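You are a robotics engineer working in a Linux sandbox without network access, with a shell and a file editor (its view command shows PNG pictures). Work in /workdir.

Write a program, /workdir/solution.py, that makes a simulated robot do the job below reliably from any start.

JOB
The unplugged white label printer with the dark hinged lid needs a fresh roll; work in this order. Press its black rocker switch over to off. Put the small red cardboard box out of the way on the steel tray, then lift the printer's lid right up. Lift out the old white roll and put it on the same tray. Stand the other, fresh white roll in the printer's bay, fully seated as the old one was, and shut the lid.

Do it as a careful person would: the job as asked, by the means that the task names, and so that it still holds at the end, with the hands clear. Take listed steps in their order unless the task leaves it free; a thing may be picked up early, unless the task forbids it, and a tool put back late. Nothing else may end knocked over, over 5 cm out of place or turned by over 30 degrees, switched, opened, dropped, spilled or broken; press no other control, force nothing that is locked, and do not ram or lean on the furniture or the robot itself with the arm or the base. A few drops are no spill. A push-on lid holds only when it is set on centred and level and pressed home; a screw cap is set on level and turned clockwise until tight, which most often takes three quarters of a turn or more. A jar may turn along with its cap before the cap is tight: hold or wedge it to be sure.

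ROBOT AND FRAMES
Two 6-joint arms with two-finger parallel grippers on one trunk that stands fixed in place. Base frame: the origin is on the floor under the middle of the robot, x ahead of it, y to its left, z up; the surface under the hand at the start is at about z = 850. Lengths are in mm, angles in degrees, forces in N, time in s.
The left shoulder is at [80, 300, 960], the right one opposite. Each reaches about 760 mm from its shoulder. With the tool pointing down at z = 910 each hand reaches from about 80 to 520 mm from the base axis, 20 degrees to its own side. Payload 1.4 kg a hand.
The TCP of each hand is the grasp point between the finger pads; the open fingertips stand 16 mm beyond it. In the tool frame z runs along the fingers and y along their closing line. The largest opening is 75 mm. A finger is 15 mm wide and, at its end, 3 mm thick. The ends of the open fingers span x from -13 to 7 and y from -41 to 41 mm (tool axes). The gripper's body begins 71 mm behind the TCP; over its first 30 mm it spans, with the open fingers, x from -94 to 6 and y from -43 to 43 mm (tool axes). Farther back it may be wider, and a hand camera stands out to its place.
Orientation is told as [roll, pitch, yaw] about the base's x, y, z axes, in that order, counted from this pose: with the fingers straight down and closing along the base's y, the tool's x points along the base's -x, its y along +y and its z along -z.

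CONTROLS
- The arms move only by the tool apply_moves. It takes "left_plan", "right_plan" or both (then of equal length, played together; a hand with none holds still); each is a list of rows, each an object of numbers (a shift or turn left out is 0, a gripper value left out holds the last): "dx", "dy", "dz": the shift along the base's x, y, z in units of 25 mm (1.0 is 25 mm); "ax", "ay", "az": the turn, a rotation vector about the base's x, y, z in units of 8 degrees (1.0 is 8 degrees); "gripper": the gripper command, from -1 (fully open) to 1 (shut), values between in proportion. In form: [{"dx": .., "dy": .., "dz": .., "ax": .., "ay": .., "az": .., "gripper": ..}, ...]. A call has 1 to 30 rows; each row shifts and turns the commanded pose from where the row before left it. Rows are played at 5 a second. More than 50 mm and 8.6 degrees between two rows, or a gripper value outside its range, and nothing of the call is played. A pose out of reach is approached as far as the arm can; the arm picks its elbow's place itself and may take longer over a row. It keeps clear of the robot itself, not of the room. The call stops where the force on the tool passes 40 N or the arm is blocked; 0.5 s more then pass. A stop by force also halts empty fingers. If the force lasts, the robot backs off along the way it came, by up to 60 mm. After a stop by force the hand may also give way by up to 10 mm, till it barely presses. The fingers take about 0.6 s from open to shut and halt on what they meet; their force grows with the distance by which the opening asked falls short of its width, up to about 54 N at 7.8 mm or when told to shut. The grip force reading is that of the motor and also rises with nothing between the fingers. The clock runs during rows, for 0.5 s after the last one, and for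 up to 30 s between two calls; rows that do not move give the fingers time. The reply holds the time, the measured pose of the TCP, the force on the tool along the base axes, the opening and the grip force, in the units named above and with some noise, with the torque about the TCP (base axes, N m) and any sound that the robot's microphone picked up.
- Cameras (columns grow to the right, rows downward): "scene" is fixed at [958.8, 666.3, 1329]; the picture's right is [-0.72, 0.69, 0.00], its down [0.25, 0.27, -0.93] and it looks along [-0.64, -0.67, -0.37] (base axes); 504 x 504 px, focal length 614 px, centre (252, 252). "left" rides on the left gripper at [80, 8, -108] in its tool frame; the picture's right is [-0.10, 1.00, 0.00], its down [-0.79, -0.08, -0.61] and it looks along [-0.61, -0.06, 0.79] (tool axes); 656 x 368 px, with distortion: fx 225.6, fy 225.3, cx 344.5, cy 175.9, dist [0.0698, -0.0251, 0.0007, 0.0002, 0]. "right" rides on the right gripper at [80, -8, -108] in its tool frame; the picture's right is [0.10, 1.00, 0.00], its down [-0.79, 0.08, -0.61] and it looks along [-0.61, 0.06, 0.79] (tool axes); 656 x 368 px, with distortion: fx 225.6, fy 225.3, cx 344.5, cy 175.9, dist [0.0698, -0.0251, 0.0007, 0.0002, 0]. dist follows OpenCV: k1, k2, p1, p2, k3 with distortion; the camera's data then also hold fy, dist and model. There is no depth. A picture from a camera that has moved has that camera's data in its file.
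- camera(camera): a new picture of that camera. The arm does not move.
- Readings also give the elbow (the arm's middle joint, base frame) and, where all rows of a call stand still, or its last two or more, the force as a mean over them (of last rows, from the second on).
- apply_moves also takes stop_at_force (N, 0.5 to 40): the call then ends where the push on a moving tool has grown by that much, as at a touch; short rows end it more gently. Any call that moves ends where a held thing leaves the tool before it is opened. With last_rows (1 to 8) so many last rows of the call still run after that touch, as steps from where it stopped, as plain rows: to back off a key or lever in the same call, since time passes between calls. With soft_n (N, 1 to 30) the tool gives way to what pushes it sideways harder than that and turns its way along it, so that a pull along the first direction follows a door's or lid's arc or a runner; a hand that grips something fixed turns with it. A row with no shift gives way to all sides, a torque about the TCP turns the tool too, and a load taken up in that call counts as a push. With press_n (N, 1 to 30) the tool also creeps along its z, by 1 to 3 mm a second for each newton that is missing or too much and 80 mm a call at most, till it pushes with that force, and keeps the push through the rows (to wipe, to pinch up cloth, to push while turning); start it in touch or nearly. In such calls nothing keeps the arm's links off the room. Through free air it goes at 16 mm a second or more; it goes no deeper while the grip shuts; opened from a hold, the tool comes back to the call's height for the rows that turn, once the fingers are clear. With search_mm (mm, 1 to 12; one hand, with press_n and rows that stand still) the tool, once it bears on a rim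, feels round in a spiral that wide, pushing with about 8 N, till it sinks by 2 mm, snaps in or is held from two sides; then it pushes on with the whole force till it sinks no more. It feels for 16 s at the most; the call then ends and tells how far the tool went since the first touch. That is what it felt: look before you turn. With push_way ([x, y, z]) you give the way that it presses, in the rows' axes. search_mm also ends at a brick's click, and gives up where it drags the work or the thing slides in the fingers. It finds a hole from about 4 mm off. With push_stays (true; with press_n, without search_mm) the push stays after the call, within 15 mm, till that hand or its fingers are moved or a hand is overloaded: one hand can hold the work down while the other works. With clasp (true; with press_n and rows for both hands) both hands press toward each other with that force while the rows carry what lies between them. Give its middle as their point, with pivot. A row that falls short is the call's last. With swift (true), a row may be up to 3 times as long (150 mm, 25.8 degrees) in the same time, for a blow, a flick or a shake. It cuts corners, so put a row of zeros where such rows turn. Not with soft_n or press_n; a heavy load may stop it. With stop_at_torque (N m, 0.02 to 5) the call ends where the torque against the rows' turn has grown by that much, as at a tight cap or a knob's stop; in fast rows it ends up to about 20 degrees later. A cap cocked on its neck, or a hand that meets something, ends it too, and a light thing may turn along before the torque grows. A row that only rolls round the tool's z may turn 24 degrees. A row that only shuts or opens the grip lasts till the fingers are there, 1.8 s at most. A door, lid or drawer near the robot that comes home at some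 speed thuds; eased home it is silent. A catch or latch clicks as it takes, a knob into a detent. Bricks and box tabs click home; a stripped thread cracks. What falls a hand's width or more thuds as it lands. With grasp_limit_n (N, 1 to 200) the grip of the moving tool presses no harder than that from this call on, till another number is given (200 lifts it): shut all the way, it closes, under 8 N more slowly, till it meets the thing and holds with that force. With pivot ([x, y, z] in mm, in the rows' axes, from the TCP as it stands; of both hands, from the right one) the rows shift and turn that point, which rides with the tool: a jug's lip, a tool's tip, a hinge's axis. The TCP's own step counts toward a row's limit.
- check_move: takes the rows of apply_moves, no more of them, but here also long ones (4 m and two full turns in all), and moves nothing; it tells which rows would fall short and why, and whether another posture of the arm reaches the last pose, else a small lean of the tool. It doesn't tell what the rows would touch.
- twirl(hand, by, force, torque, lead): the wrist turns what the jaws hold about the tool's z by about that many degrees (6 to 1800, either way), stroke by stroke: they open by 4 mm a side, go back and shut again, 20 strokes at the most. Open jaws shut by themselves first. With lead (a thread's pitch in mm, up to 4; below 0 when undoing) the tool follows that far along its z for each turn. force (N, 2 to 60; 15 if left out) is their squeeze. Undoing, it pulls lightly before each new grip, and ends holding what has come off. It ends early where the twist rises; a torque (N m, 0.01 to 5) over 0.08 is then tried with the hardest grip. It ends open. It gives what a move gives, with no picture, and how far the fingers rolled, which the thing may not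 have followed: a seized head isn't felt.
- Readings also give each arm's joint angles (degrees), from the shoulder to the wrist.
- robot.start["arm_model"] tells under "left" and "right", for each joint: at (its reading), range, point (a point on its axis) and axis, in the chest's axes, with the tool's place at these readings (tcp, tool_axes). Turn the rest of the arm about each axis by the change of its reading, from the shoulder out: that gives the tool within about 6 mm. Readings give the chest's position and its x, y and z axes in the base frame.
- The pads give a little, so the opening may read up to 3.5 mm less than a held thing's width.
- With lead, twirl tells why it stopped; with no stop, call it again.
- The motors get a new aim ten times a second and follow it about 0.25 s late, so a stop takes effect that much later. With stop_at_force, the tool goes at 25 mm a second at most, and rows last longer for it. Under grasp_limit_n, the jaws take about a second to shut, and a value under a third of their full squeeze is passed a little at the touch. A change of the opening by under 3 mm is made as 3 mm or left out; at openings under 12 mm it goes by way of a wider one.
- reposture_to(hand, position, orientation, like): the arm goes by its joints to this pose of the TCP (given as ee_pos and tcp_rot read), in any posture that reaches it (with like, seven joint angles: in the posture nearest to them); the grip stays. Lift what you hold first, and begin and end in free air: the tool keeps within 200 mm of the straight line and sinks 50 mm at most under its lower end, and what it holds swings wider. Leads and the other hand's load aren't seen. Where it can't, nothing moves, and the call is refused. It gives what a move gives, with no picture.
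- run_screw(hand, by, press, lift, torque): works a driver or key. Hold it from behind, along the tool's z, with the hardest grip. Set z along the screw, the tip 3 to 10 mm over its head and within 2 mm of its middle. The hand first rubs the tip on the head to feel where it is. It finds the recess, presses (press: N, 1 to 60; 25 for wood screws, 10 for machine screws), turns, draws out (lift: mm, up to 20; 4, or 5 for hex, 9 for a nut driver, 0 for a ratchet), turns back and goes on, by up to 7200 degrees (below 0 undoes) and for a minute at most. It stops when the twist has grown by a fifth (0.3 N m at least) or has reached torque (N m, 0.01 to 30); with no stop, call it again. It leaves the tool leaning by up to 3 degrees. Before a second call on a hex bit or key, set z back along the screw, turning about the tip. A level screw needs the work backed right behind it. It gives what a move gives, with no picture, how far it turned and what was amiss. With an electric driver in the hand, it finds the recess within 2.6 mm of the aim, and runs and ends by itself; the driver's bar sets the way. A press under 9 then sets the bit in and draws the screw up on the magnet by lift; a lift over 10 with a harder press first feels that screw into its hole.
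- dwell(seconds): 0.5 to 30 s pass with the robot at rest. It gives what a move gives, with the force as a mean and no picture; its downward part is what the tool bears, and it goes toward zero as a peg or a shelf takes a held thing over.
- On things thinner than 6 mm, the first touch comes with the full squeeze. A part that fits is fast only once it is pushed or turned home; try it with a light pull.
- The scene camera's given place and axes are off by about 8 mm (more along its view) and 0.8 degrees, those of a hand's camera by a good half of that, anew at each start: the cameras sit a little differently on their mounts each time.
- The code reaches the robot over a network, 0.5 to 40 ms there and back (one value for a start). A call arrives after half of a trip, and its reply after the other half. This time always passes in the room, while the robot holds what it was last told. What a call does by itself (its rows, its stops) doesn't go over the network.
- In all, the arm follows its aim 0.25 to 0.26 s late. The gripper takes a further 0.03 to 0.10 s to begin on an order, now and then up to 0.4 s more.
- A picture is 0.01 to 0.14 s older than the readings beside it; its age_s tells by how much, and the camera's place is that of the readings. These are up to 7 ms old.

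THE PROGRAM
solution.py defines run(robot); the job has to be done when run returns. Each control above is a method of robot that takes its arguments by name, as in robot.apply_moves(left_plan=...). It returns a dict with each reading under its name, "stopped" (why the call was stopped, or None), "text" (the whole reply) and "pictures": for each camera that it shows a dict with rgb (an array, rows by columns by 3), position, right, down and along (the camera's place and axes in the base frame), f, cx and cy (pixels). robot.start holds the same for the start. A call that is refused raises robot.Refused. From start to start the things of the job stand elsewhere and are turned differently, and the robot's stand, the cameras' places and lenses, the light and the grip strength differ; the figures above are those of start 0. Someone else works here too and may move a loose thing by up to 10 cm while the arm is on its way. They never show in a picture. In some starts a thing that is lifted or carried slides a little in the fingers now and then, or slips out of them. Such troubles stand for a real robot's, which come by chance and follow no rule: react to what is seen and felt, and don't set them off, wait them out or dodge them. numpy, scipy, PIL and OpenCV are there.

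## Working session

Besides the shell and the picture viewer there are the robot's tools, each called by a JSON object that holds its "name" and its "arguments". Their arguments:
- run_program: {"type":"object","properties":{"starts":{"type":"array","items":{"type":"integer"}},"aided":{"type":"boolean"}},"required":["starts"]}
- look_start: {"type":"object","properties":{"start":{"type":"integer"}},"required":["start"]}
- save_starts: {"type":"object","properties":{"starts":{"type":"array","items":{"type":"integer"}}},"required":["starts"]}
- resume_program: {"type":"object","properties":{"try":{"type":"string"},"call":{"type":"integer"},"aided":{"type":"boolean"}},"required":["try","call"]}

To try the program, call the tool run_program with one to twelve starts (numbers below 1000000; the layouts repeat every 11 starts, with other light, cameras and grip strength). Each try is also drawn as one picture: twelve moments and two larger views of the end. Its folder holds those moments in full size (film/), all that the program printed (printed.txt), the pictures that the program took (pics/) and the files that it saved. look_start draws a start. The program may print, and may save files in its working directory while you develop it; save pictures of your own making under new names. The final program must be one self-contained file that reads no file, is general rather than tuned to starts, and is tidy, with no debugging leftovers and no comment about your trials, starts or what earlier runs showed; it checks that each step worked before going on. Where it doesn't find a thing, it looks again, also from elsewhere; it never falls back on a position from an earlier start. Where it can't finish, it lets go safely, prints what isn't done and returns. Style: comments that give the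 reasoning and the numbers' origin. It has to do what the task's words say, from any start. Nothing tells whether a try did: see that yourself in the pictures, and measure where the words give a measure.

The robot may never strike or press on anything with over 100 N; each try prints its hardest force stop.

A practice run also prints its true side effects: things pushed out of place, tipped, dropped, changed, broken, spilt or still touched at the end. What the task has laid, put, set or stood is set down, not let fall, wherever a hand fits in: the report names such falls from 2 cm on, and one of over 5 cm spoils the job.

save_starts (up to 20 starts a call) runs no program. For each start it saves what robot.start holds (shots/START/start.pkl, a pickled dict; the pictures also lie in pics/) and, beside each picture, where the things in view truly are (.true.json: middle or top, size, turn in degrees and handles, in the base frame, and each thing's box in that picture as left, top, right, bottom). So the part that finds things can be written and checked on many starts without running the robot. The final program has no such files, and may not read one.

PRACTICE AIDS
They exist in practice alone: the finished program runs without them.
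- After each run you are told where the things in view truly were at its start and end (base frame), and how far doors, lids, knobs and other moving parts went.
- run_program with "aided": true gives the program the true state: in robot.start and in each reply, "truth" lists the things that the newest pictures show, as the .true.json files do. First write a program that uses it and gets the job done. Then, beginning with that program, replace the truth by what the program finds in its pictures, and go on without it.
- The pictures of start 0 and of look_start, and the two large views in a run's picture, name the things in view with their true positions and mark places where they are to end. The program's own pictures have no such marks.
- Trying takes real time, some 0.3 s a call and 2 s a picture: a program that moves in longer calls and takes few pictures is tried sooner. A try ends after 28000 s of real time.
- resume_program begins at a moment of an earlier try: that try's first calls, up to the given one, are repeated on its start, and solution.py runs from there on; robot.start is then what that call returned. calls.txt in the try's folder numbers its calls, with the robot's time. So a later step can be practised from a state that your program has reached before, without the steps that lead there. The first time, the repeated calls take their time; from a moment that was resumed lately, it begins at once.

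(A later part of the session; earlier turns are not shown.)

View /tmp/v.png

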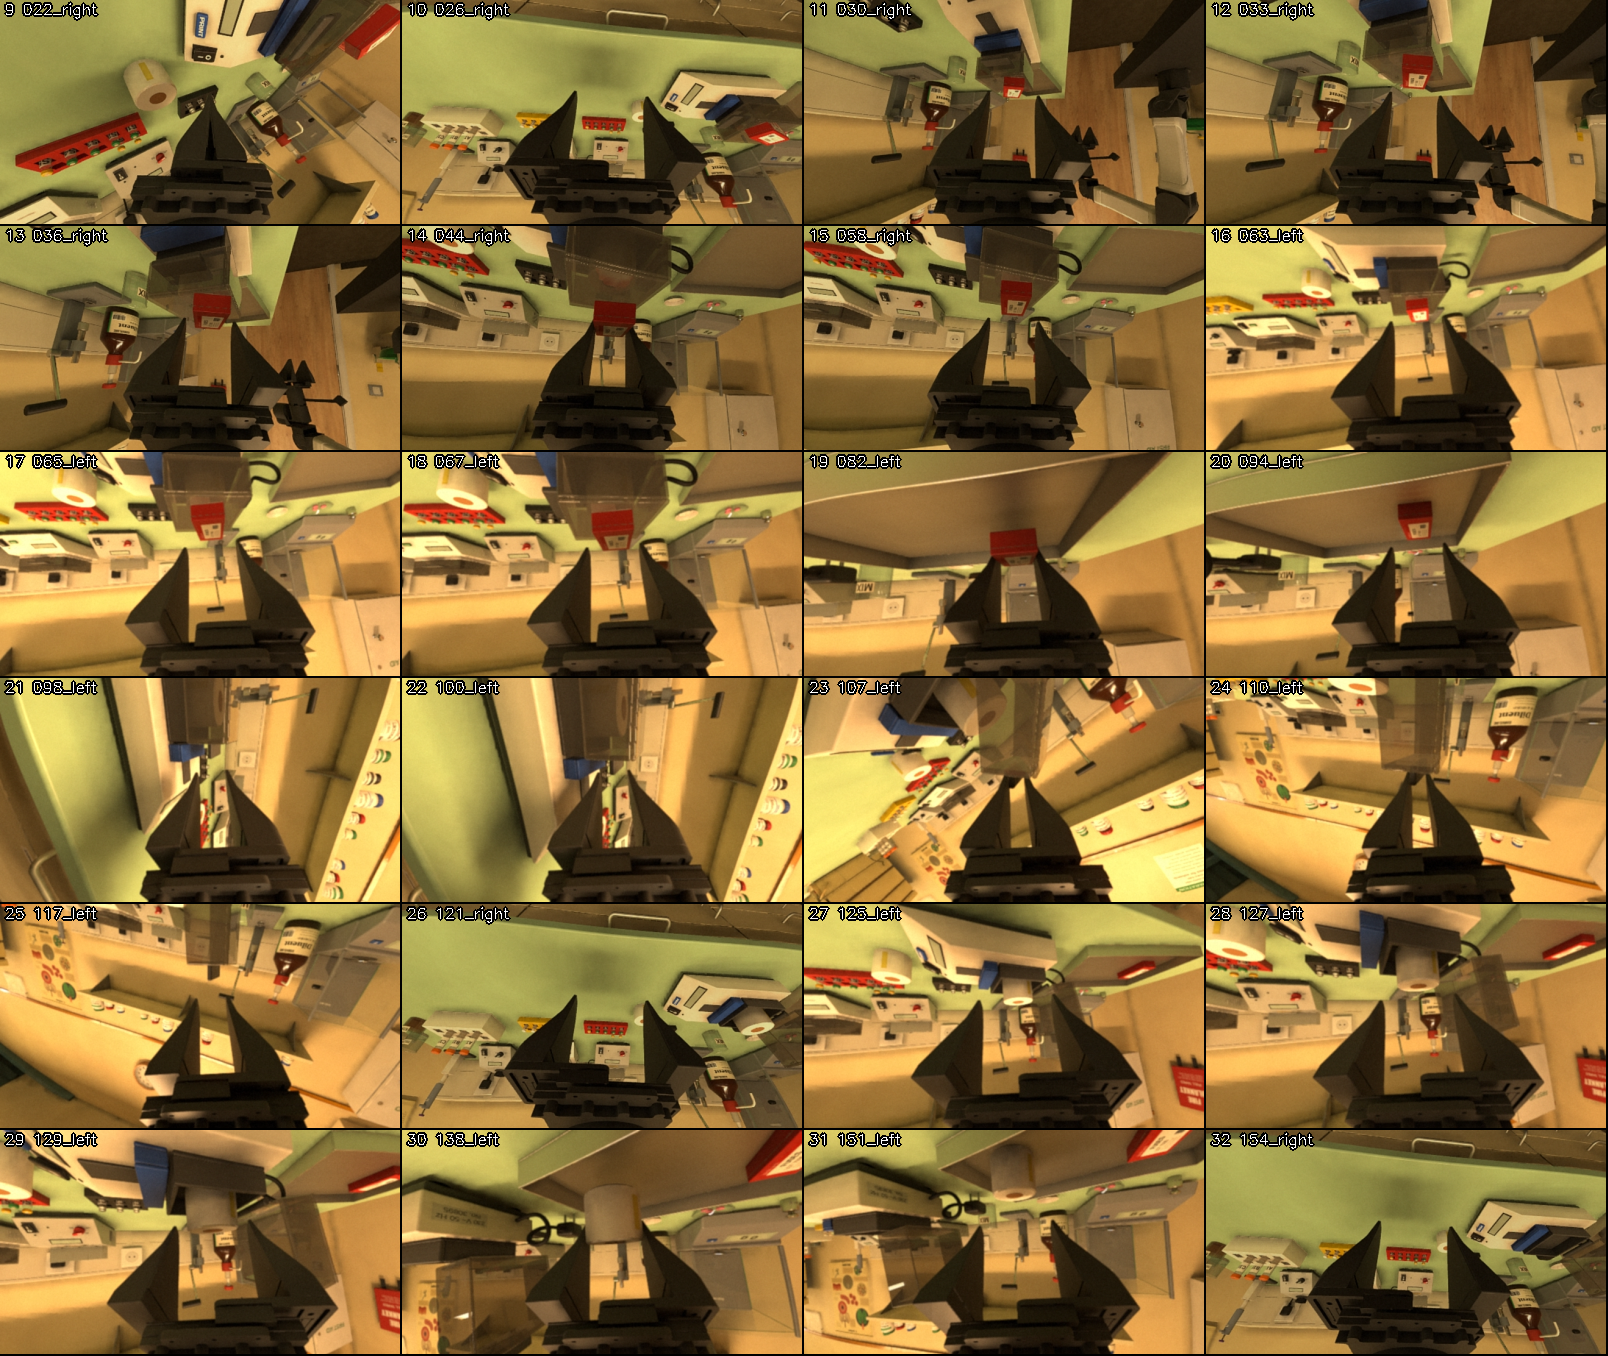

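View /tmp/v2.png

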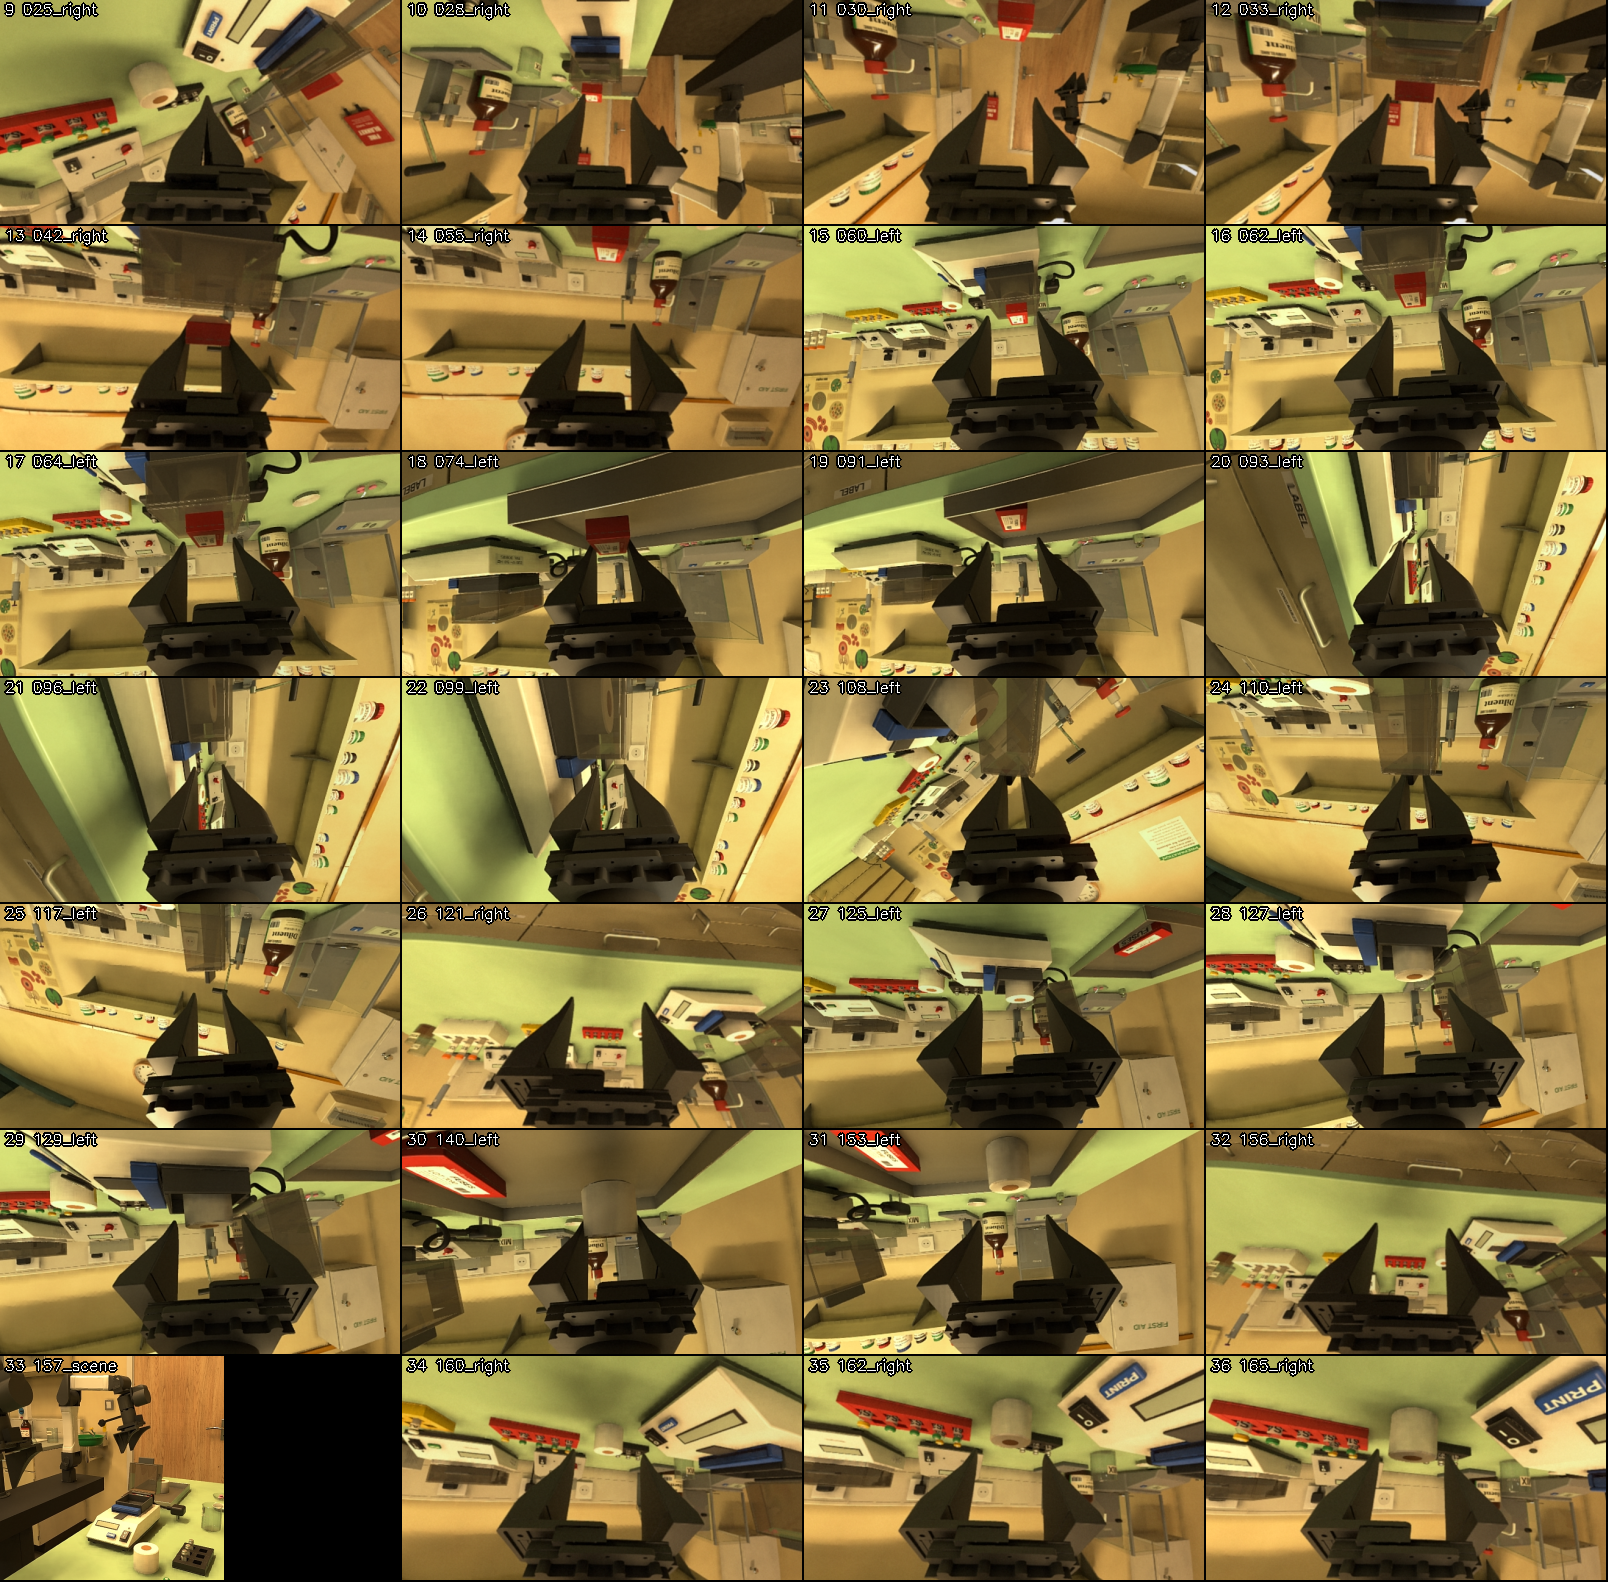

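View /tmp/v3.png

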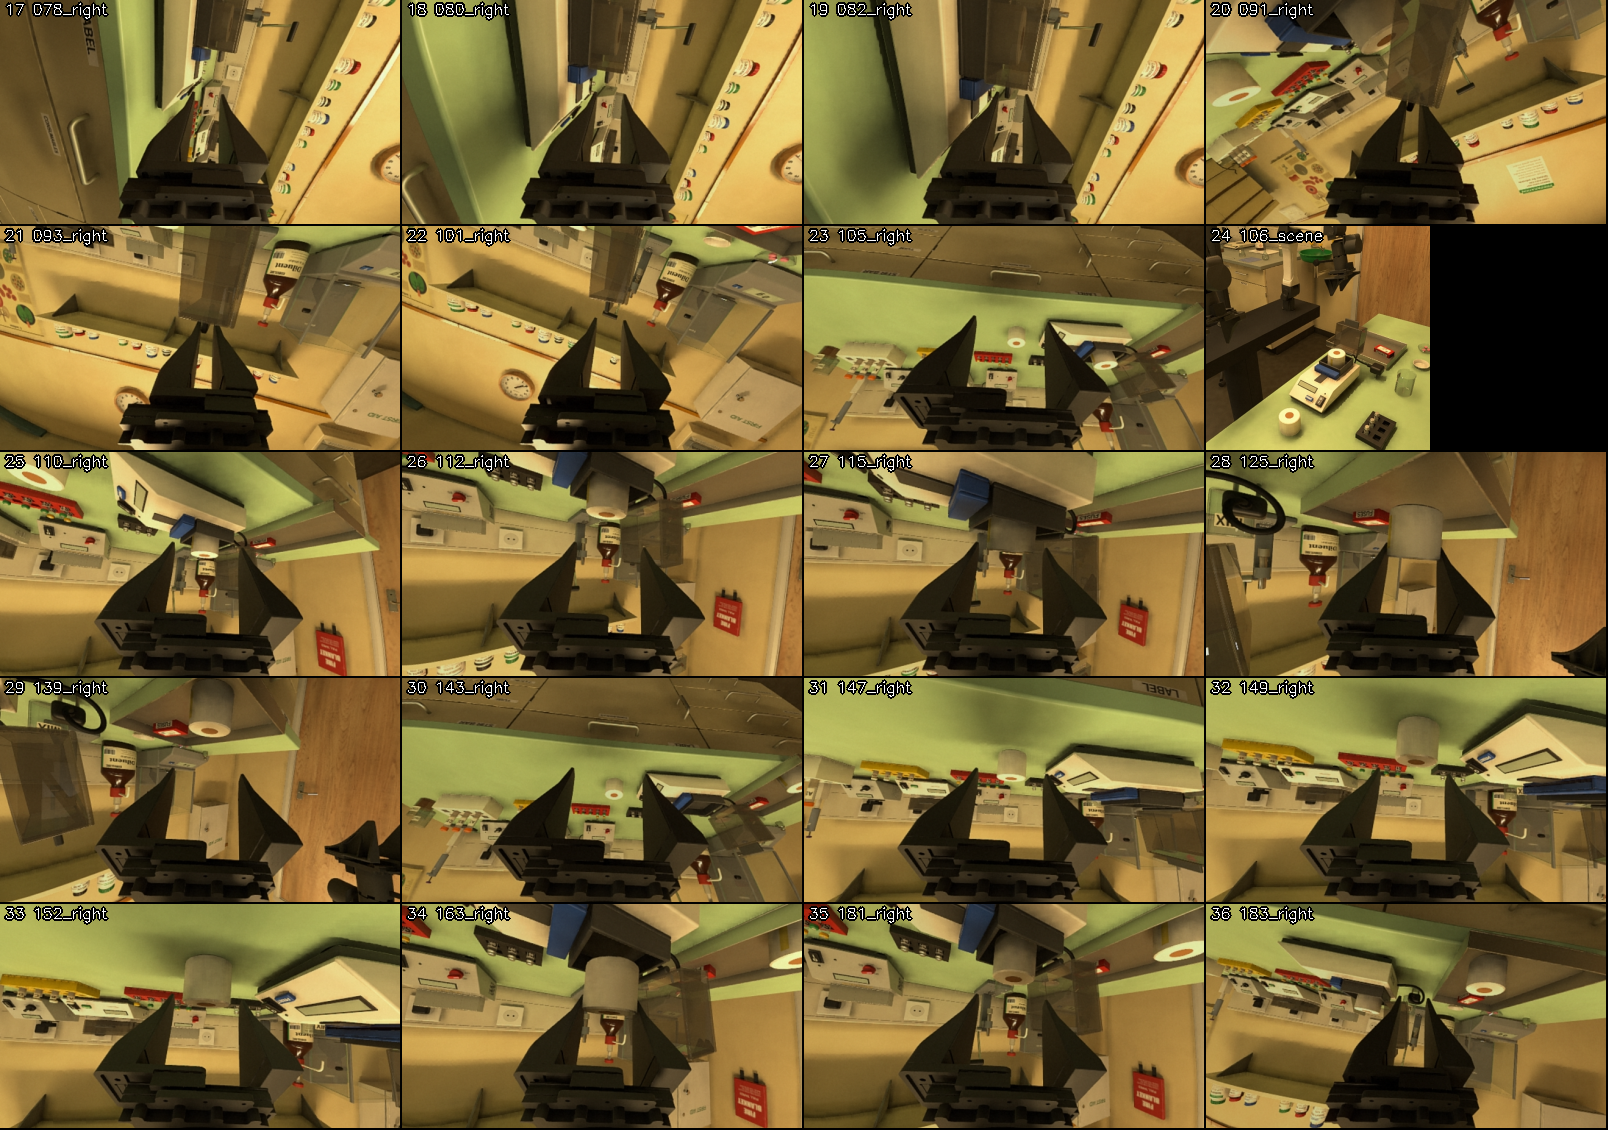

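```bash
cd /workdir && cp solution.py dev/final_v3.py && md5sum solution.py && cat > solution.py <<'E'
def run(robot):
    s = robot.start
    print("stopped:", s.get("stopped"))
    print({k: s[k] for k in s if k.startswith("right_") and "joint" not in k})
    print([l for l in s.get("text", "").splitlines() if "heard" in l or "stopped" in l])
E
```

```text
01511215ec66d06fd7577f8c842063f3  solution.py
```

{"name": "resume_program", "arguments": {"try": "022_start551112", "call": 156}}

```text
start 551112: the program ran to its end; ended at 293 s after 0 calls; force stops 0; side effects: none; picture: runs/023_start551112/film.png
truly, at the start (base frame, mm): label printer power switch middle [512.0, -177.0, 888.0], turned to 7.0 degrees (shut -7.0, open 7.0); spare parts box middle [469.0, -27.0, 984.0], turned 59.0 degrees; steel tray middle [476.0, 253.0, 862.0], turned -15.0 degrees; label printer lid middle [470.0, -37.0, 959.0], turned to -0.0 degrees (shut 0.0, open 100.0); label roll middle [470.0, -35.0, 932.0], turned 0.0 degrees; label roll middle [582.0, -305.0, 873.0], turned -97.0 degrees; label roll bay top [470.0, -35.0, 909.0], turned 0.0 degrees; label printer print key middle [478.0, -183.0, 882.0], slid to -0.0 (shut 0.0, open 3.0); label printer middle [470.0, -90.0, 890.0], turned 0.0 degrees; green-capped vial middle [656.0, -294.0, 869.0], turned -105.0 degrees; green-capped vial middle [656.0, -322.0, 869.0], turned -81.0 degrees; green-capped vial middle [656.0, -350.0, 869.0], turned -94.0 degrees; green-capped vial middle [656.0, -378.0, 869.0], turned -99.0 degrees; red vial rack middle [670.0, -350.0, 858.0], turned -90.0 degrees; label drawer middle [624.0, -290.0, 721.0], slid to 0.0 (shut 0.0, open 458.0); yellow-capped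 vial middle [656.0, -406.0, 869.0], turned -86.0 degrees
truly, at the end (base frame, mm): label printer power switch middle [512.0, -177.0, 888.0], turned to -7.0 degrees (shut -7.0, open 7.0); spare parts box middle [460.0, 189.0, 861.0], turned 51.0 degrees; steel tray middle [476.0, 253.0, 862.0], turned -15.0 degrees; label printer lid middle [470.0, 48.0, 976.0], turned to 100.0 degrees (shut 0.0, open 100.0); label roll middle [485.0, 298.0, 875.0], turned -5.0 degrees; label roll middle [588.0, -205.0, 873.0], turned -145.0 degrees; label roll bay top [470.0, -35.0, 909.0], turned 0.0 degrees; crimp-top vial middle [656.0, -178.0, 869.0], turned -90.0 degrees; crimp-top vial middle [656.0, -150.0, 869.0], turned -90.0 degrees; black vial rack middle [670.0, -150.0, 858.0], turned -90.0 degrees; crimp-top vial middle [656.0, -122.0, 869.0], turned -90.0 degrees; label printer print key middle [478.0, -183.0, 882.0], slid to -0.0 (shut 0.0, open 3.0); green-capped vial middle [656.0, -294.0, 869.0], turned -105.0 degrees; yellow-capped vial middle [684.0, -294.0, 869.0], turned -92.0 degrees; green-capped vial middle [656.0, -322.0, 869.0], turned -81.0 degrees; yellow-capped vial middle [684.0, -322.0, 869.0], turned -100.0 degrees
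truly, parts that move: label printer power switch turns from -7 (shut) to 7 (open) degrees: 7 at the start, -7 to 7 on the way, -7 at the end; label printer lid turns from 0 (shut) to 100 (open) degrees: -0 at the start, -0 to 100 on the way, 100 at the end; label printer print key slides from 0 (shut) to 3 (open) mm: -0 at the start, -0 to -0 on the way, -0 at the end; label drawer slides from 0 (shut) to 458 (open) mm: 0 at the start, 0 to 0 on the way, 0 at the end; vial drawer slides from 0 (shut) to 458 (open) mm: 0 at the start, 0 to 0 on the way, 0 at the end; filter drawer slides from 0 (shut) to 458 (open) mm: 0 at the start, 0 to 0 on the way, 0 at the end; analytical balance tare button slides from 0 (shut) to 2 (open) mm: -0 at the start, -0 to -0 on the way, -0 at the end
stopped: stopped in row 8 (right hand): the held thing left the tool; the commanded pose is now the measured one
{'right_ee_pos': [592.8, -205.2, 926.4], 'right_tcp_rot': [-2.1, -34.4, 13.5], 'right_contact_force': [3.4, 1.9, 0.9], 'right_ft_torque': [0.0, 0.09, -0.04], 'right_gripper_width': 22.5, 'right_finger_force': 0.0, 'right_elbow': [247.1, -265.9, 1162.0]}
['stopped in row 8 (right hand): the held thing left the tool; the commanded pose is now the measured one']
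```

{"name": "resume_program", "arguments": {"try": "022_start551112", "call": 155}}

```text
start 551112: the program ran to its end; ended at 290 s after 0 calls; force stops 0; side effects: spare roll is still touched; picture: runs/024_start551112/film.png
truly, at the start (base frame, mm): label printer power switch middle [512.0, -177.0, 888.0], turned to 7.0 degrees (shut -7.0, open 7.0); spare parts box middle [469.0, -27.0, 984.0], turned 59.0 degrees; steel tray middle [476.0, 253.0, 862.0], turned -15.0 degrees; label printer lid middle [470.0, -37.0, 959.0], turned to -0.0 degrees (shut 0.0, open 100.0); label roll middle [470.0, -35.0, 932.0], turned 0.0 degrees; label roll middle [582.0, -305.0, 873.0], turned -97.0 degrees; label roll bay top [470.0, -35.0, 909.0], turned 0.0 degrees; label printer print key middle [478.0, -183.0, 882.0], slid to -0.0 (shut 0.0, open 3.0); label printer middle [470.0, -90.0, 890.0], turned 0.0 degrees; green-capped vial middle [656.0, -294.0, 869.0], turned -105.0 degrees; green-capped vial middle [656.0, -322.0, 869.0], turned -81.0 degrees; green-capped vial middle [656.0, -350.0, 869.0], turned -94.0 degrees; green-capped vial middle [656.0, -378.0, 869.0], turned -99.0 degrees; red vial rack middle [670.0, -350.0, 858.0], turned -90.0 degrees; label drawer middle [624.0, -290.0, 721.0], slid to 0.0 (shut 0.0, open 458.0); yellow-capped vial middle [656.0, -406.0, 869.0], turned -86.0 degrees
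truly, at the end (base frame, mm): label printer power switch middle [512.0, -177.0, 888.0], turned to -7.0 degrees (shut -7.0, open 7.0); spare parts box middle [460.0, 189.0, 861.0], turned 51.0 degrees; steel tray middle [476.0, 253.0, 862.0], turned -15.0 degrees; label printer lid middle [470.0, 48.0, 976.0], turned to 100.0 degrees (shut 0.0, open 100.0); label roll middle [485.0, 298.0, 875.0], turned -5.0 degrees; label roll middle [590.0, -205.0, 873.0], turned -140.0 degrees; label roll bay top [470.0, -35.0, 909.0], turned 0.0 degrees; crimp-top vial middle [656.0, -178.0, 869.0], turned -90.0 degrees; crimp-top vial middle [656.0, -150.0, 869.0], turned -90.0 degrees; black vial rack middle [670.0, -150.0, 858.0], turned -90.0 degrees; crimp-top vial middle [656.0, -122.0, 869.0], turned -90.0 degrees; label printer print key middle [478.0, -183.0, 882.0], slid to -0.0 (shut 0.0, open 3.0); green-capped vial middle [656.0, -294.0, 869.0], turned -105.0 degrees; yellow-capped vial middle [684.0, -294.0, 869.0], turned -92.0 degrees; green-capped vial middle [656.0, -322.0, 869.0], turned -81.0 degrees; yellow-capped vial middle [684.0, -322.0, 869.0], turned -100.0 degrees
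truly, parts that move: label printer power switch turns from -7 (shut) to 7 (open) degrees: 7 at the start, -7 to 7 on the way, -7 at the end; label printer lid turns from 0 (shut) to 100 (open) degrees: -0 at the start, -0 to 100 on the way, 100 at the end; label printer print key slides from 0 (shut) to 3 (open) mm: -0 at the start, -0 to -0 on the way, -0 at the end; label drawer slides from 0 (shut) to 458 (open) mm: 0 at the start, 0 to 0 on the way, 0 at the end; vial drawer slides from 0 (shut) to 458 (open) mm: 0 at the start, 0 to 0 on the way, 0 at the end; filter drawer slides from 0 (shut) to 458 (open) mm: 0 at the start, 0 to 0 on the way, 0 at the end; analytical balance tare button slides from 0 (shut) to 2 (open) mm: -0 at the start, -0 to -0 on the way, -0 at the end
stopped: None
{'right_ee_pos': [591.5, -205.2, 894.9], 'right_tcp_rot': [-2.1, -34.2, 13.5], 'right_contact_force': [-3.6, -0.5, -0.6], 'right_mean force': [-2.82, -0.41, -0.09], 'right_ft_torque': [0.03, -0.06, 0.02], 'right_gripper_width': 53.1, 'right_finger_force': 22.7, 'right_elbow': [249.0, -265.2, 1160.0]}
[]
```

{"name": "resume_program", "arguments": {"try": "022_start551112", "call": 134}}

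```text
start 551112: the program ran to its end; ended at 246 s after 0 calls; force stops 0; side effects: spare roll is still touched; picture: runs/025_start551112/film.png
truly, at the start (base frame, mm): label printer power switch middle [512.0, -177.0, 888.0], turned to 7.0 degrees (shut -7.0, open 7.0); spare parts box middle [469.0, -27.0, 984.0], turned 59.0 degrees; steel tray middle [476.0, 253.0, 862.0], turned -15.0 degrees; label printer lid middle [470.0, -37.0, 959.0], turned to -0.0 degrees (shut 0.0, open 100.0); label roll middle [470.0, -35.0, 932.0], turned 0.0 degrees; label roll middle [582.0, -305.0, 873.0], turned -97.0 degrees; label roll bay top [470.0, -35.0, 909.0], turned 0.0 degrees; label printer print key middle [478.0, -183.0, 882.0], slid to -0.0 (shut 0.0, open 3.0); label printer middle [470.0, -90.0, 890.0], turned 0.0 degrees; green-capped vial middle [656.0, -294.0, 869.0], turned -105.0 degrees; green-capped vial middle [656.0, -322.0, 869.0], turned -81.0 degrees; green-capped vial middle [656.0, -350.0, 869.0], turned -94.0 degrees; green-capped vial middle [656.0, -378.0, 869.0], turned -99.0 degrees; red vial rack middle [670.0, -350.0, 858.0], turned -90.0 degrees; label drawer middle [624.0, -290.0, 721.0], slid to 0.0 (shut 0.0, open 458.0); yellow-capped vial middle [656.0, -406.0, 869.0], turned -86.0 degrees
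truly, at the end (base frame, mm): label printer power switch middle [512.0, -177.0, 888.0], turned to -7.0 degrees (shut -7.0, open 7.0); spare parts box middle [460.0, 189.0, 861.0], turned 51.0 degrees; steel tray middle [476.0, 253.0, 862.0], turned -15.0 degrees; label printer lid middle [470.0, 48.0, 976.0], turned to 100.0 degrees (shut 0.0, open 100.0); label roll middle [485.0, 298.0, 875.0], turned -5.0 degrees; label roll middle [583.0, -306.0, 901.0], turned -97.0 degrees; label roll bay top [470.0, -35.0, 909.0], turned 0.0 degrees; green-capped vial middle [656.0, -294.0, 869.0], turned -105.0 degrees; green-capped vial middle [656.0, -322.0, 869.0], turned -81.0 degrees; green-capped vial middle [656.0, -350.0, 869.0], turned -94.0 degrees; yellow-capped vial middle [684.0, -294.0, 869.0], turned -92.0 degrees; yellow-capped vial middle [684.0, -322.0, 869.0], turned -100.0 degrees; green-capped vial middle [656.0, -378.0, 869.0], turned -99.0 degrees; red vial rack middle [670.0, -350.0, 858.0], turned -90.0 degrees; yellow-capped vial middle [656.0, -406.0, 869.0], turned -86.0 degrees; crimp-top vial middle [656.0, -178.0, 869.0], turned -90.0 degrees
truly, parts that move: label printer power switch turns from -7 (shut) to 7 (open) degrees: 7 at the start, -7 to 7 on the way, -7 at the end; label printer lid turns from 0 (shut) to 100 (open) degrees: -0 at the start, -0 to 100 on the way, 100 at the end; label printer print key slides from 0 (shut) to 3 (open) mm: -0 at the start, -0 to -0 on the way, -0 at the end; label drawer slides from 0 (shut) to 458 (open) mm: 0 at the start, 0 to 0 on the way, 0 at the end; vial drawer slides from 0 (shut) to 458 (open) mm: 0 at the start, 0 to 0 on the way, 0 at the end; filter drawer slides from 0 (shut) to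 458 (open) mm: 0 at the start, 0 to 0 on the way, 0 at the end; analytical balance tare button slides from 0 (shut) to 2 (open) mm: -0 at the start, -0 to -0 on the way, -0 at the end
stopped: None
{'right_ee_pos': [583.7, -306.1, 924.0], 'right_tcp_rot': [-2.7, -33.9, 4.8], 'right_contact_force': [5.1, 0.9, -1.1], 'right_ft_torque': [0.0, 0.03, -0.02], 'right_gripper_width': 52.8, 'right_finger_force': 21.7, 'right_elbow': [235.1, -300.9, 1174.0]}
[]
```

```bash
cd /workdir && cp dev/final_v3.py solution.py && md5sum solution.py runs/022_start550000/solution.py && grep -nE "open\(|pickle|truth|dbg|trace|imwrite" solution.py
```

```text
01511215ec66d06fd7577f8c842063f3  solution.py
01511215ec66d06fd7577f8c842063f3  runs/022_start550000/solution.py
```

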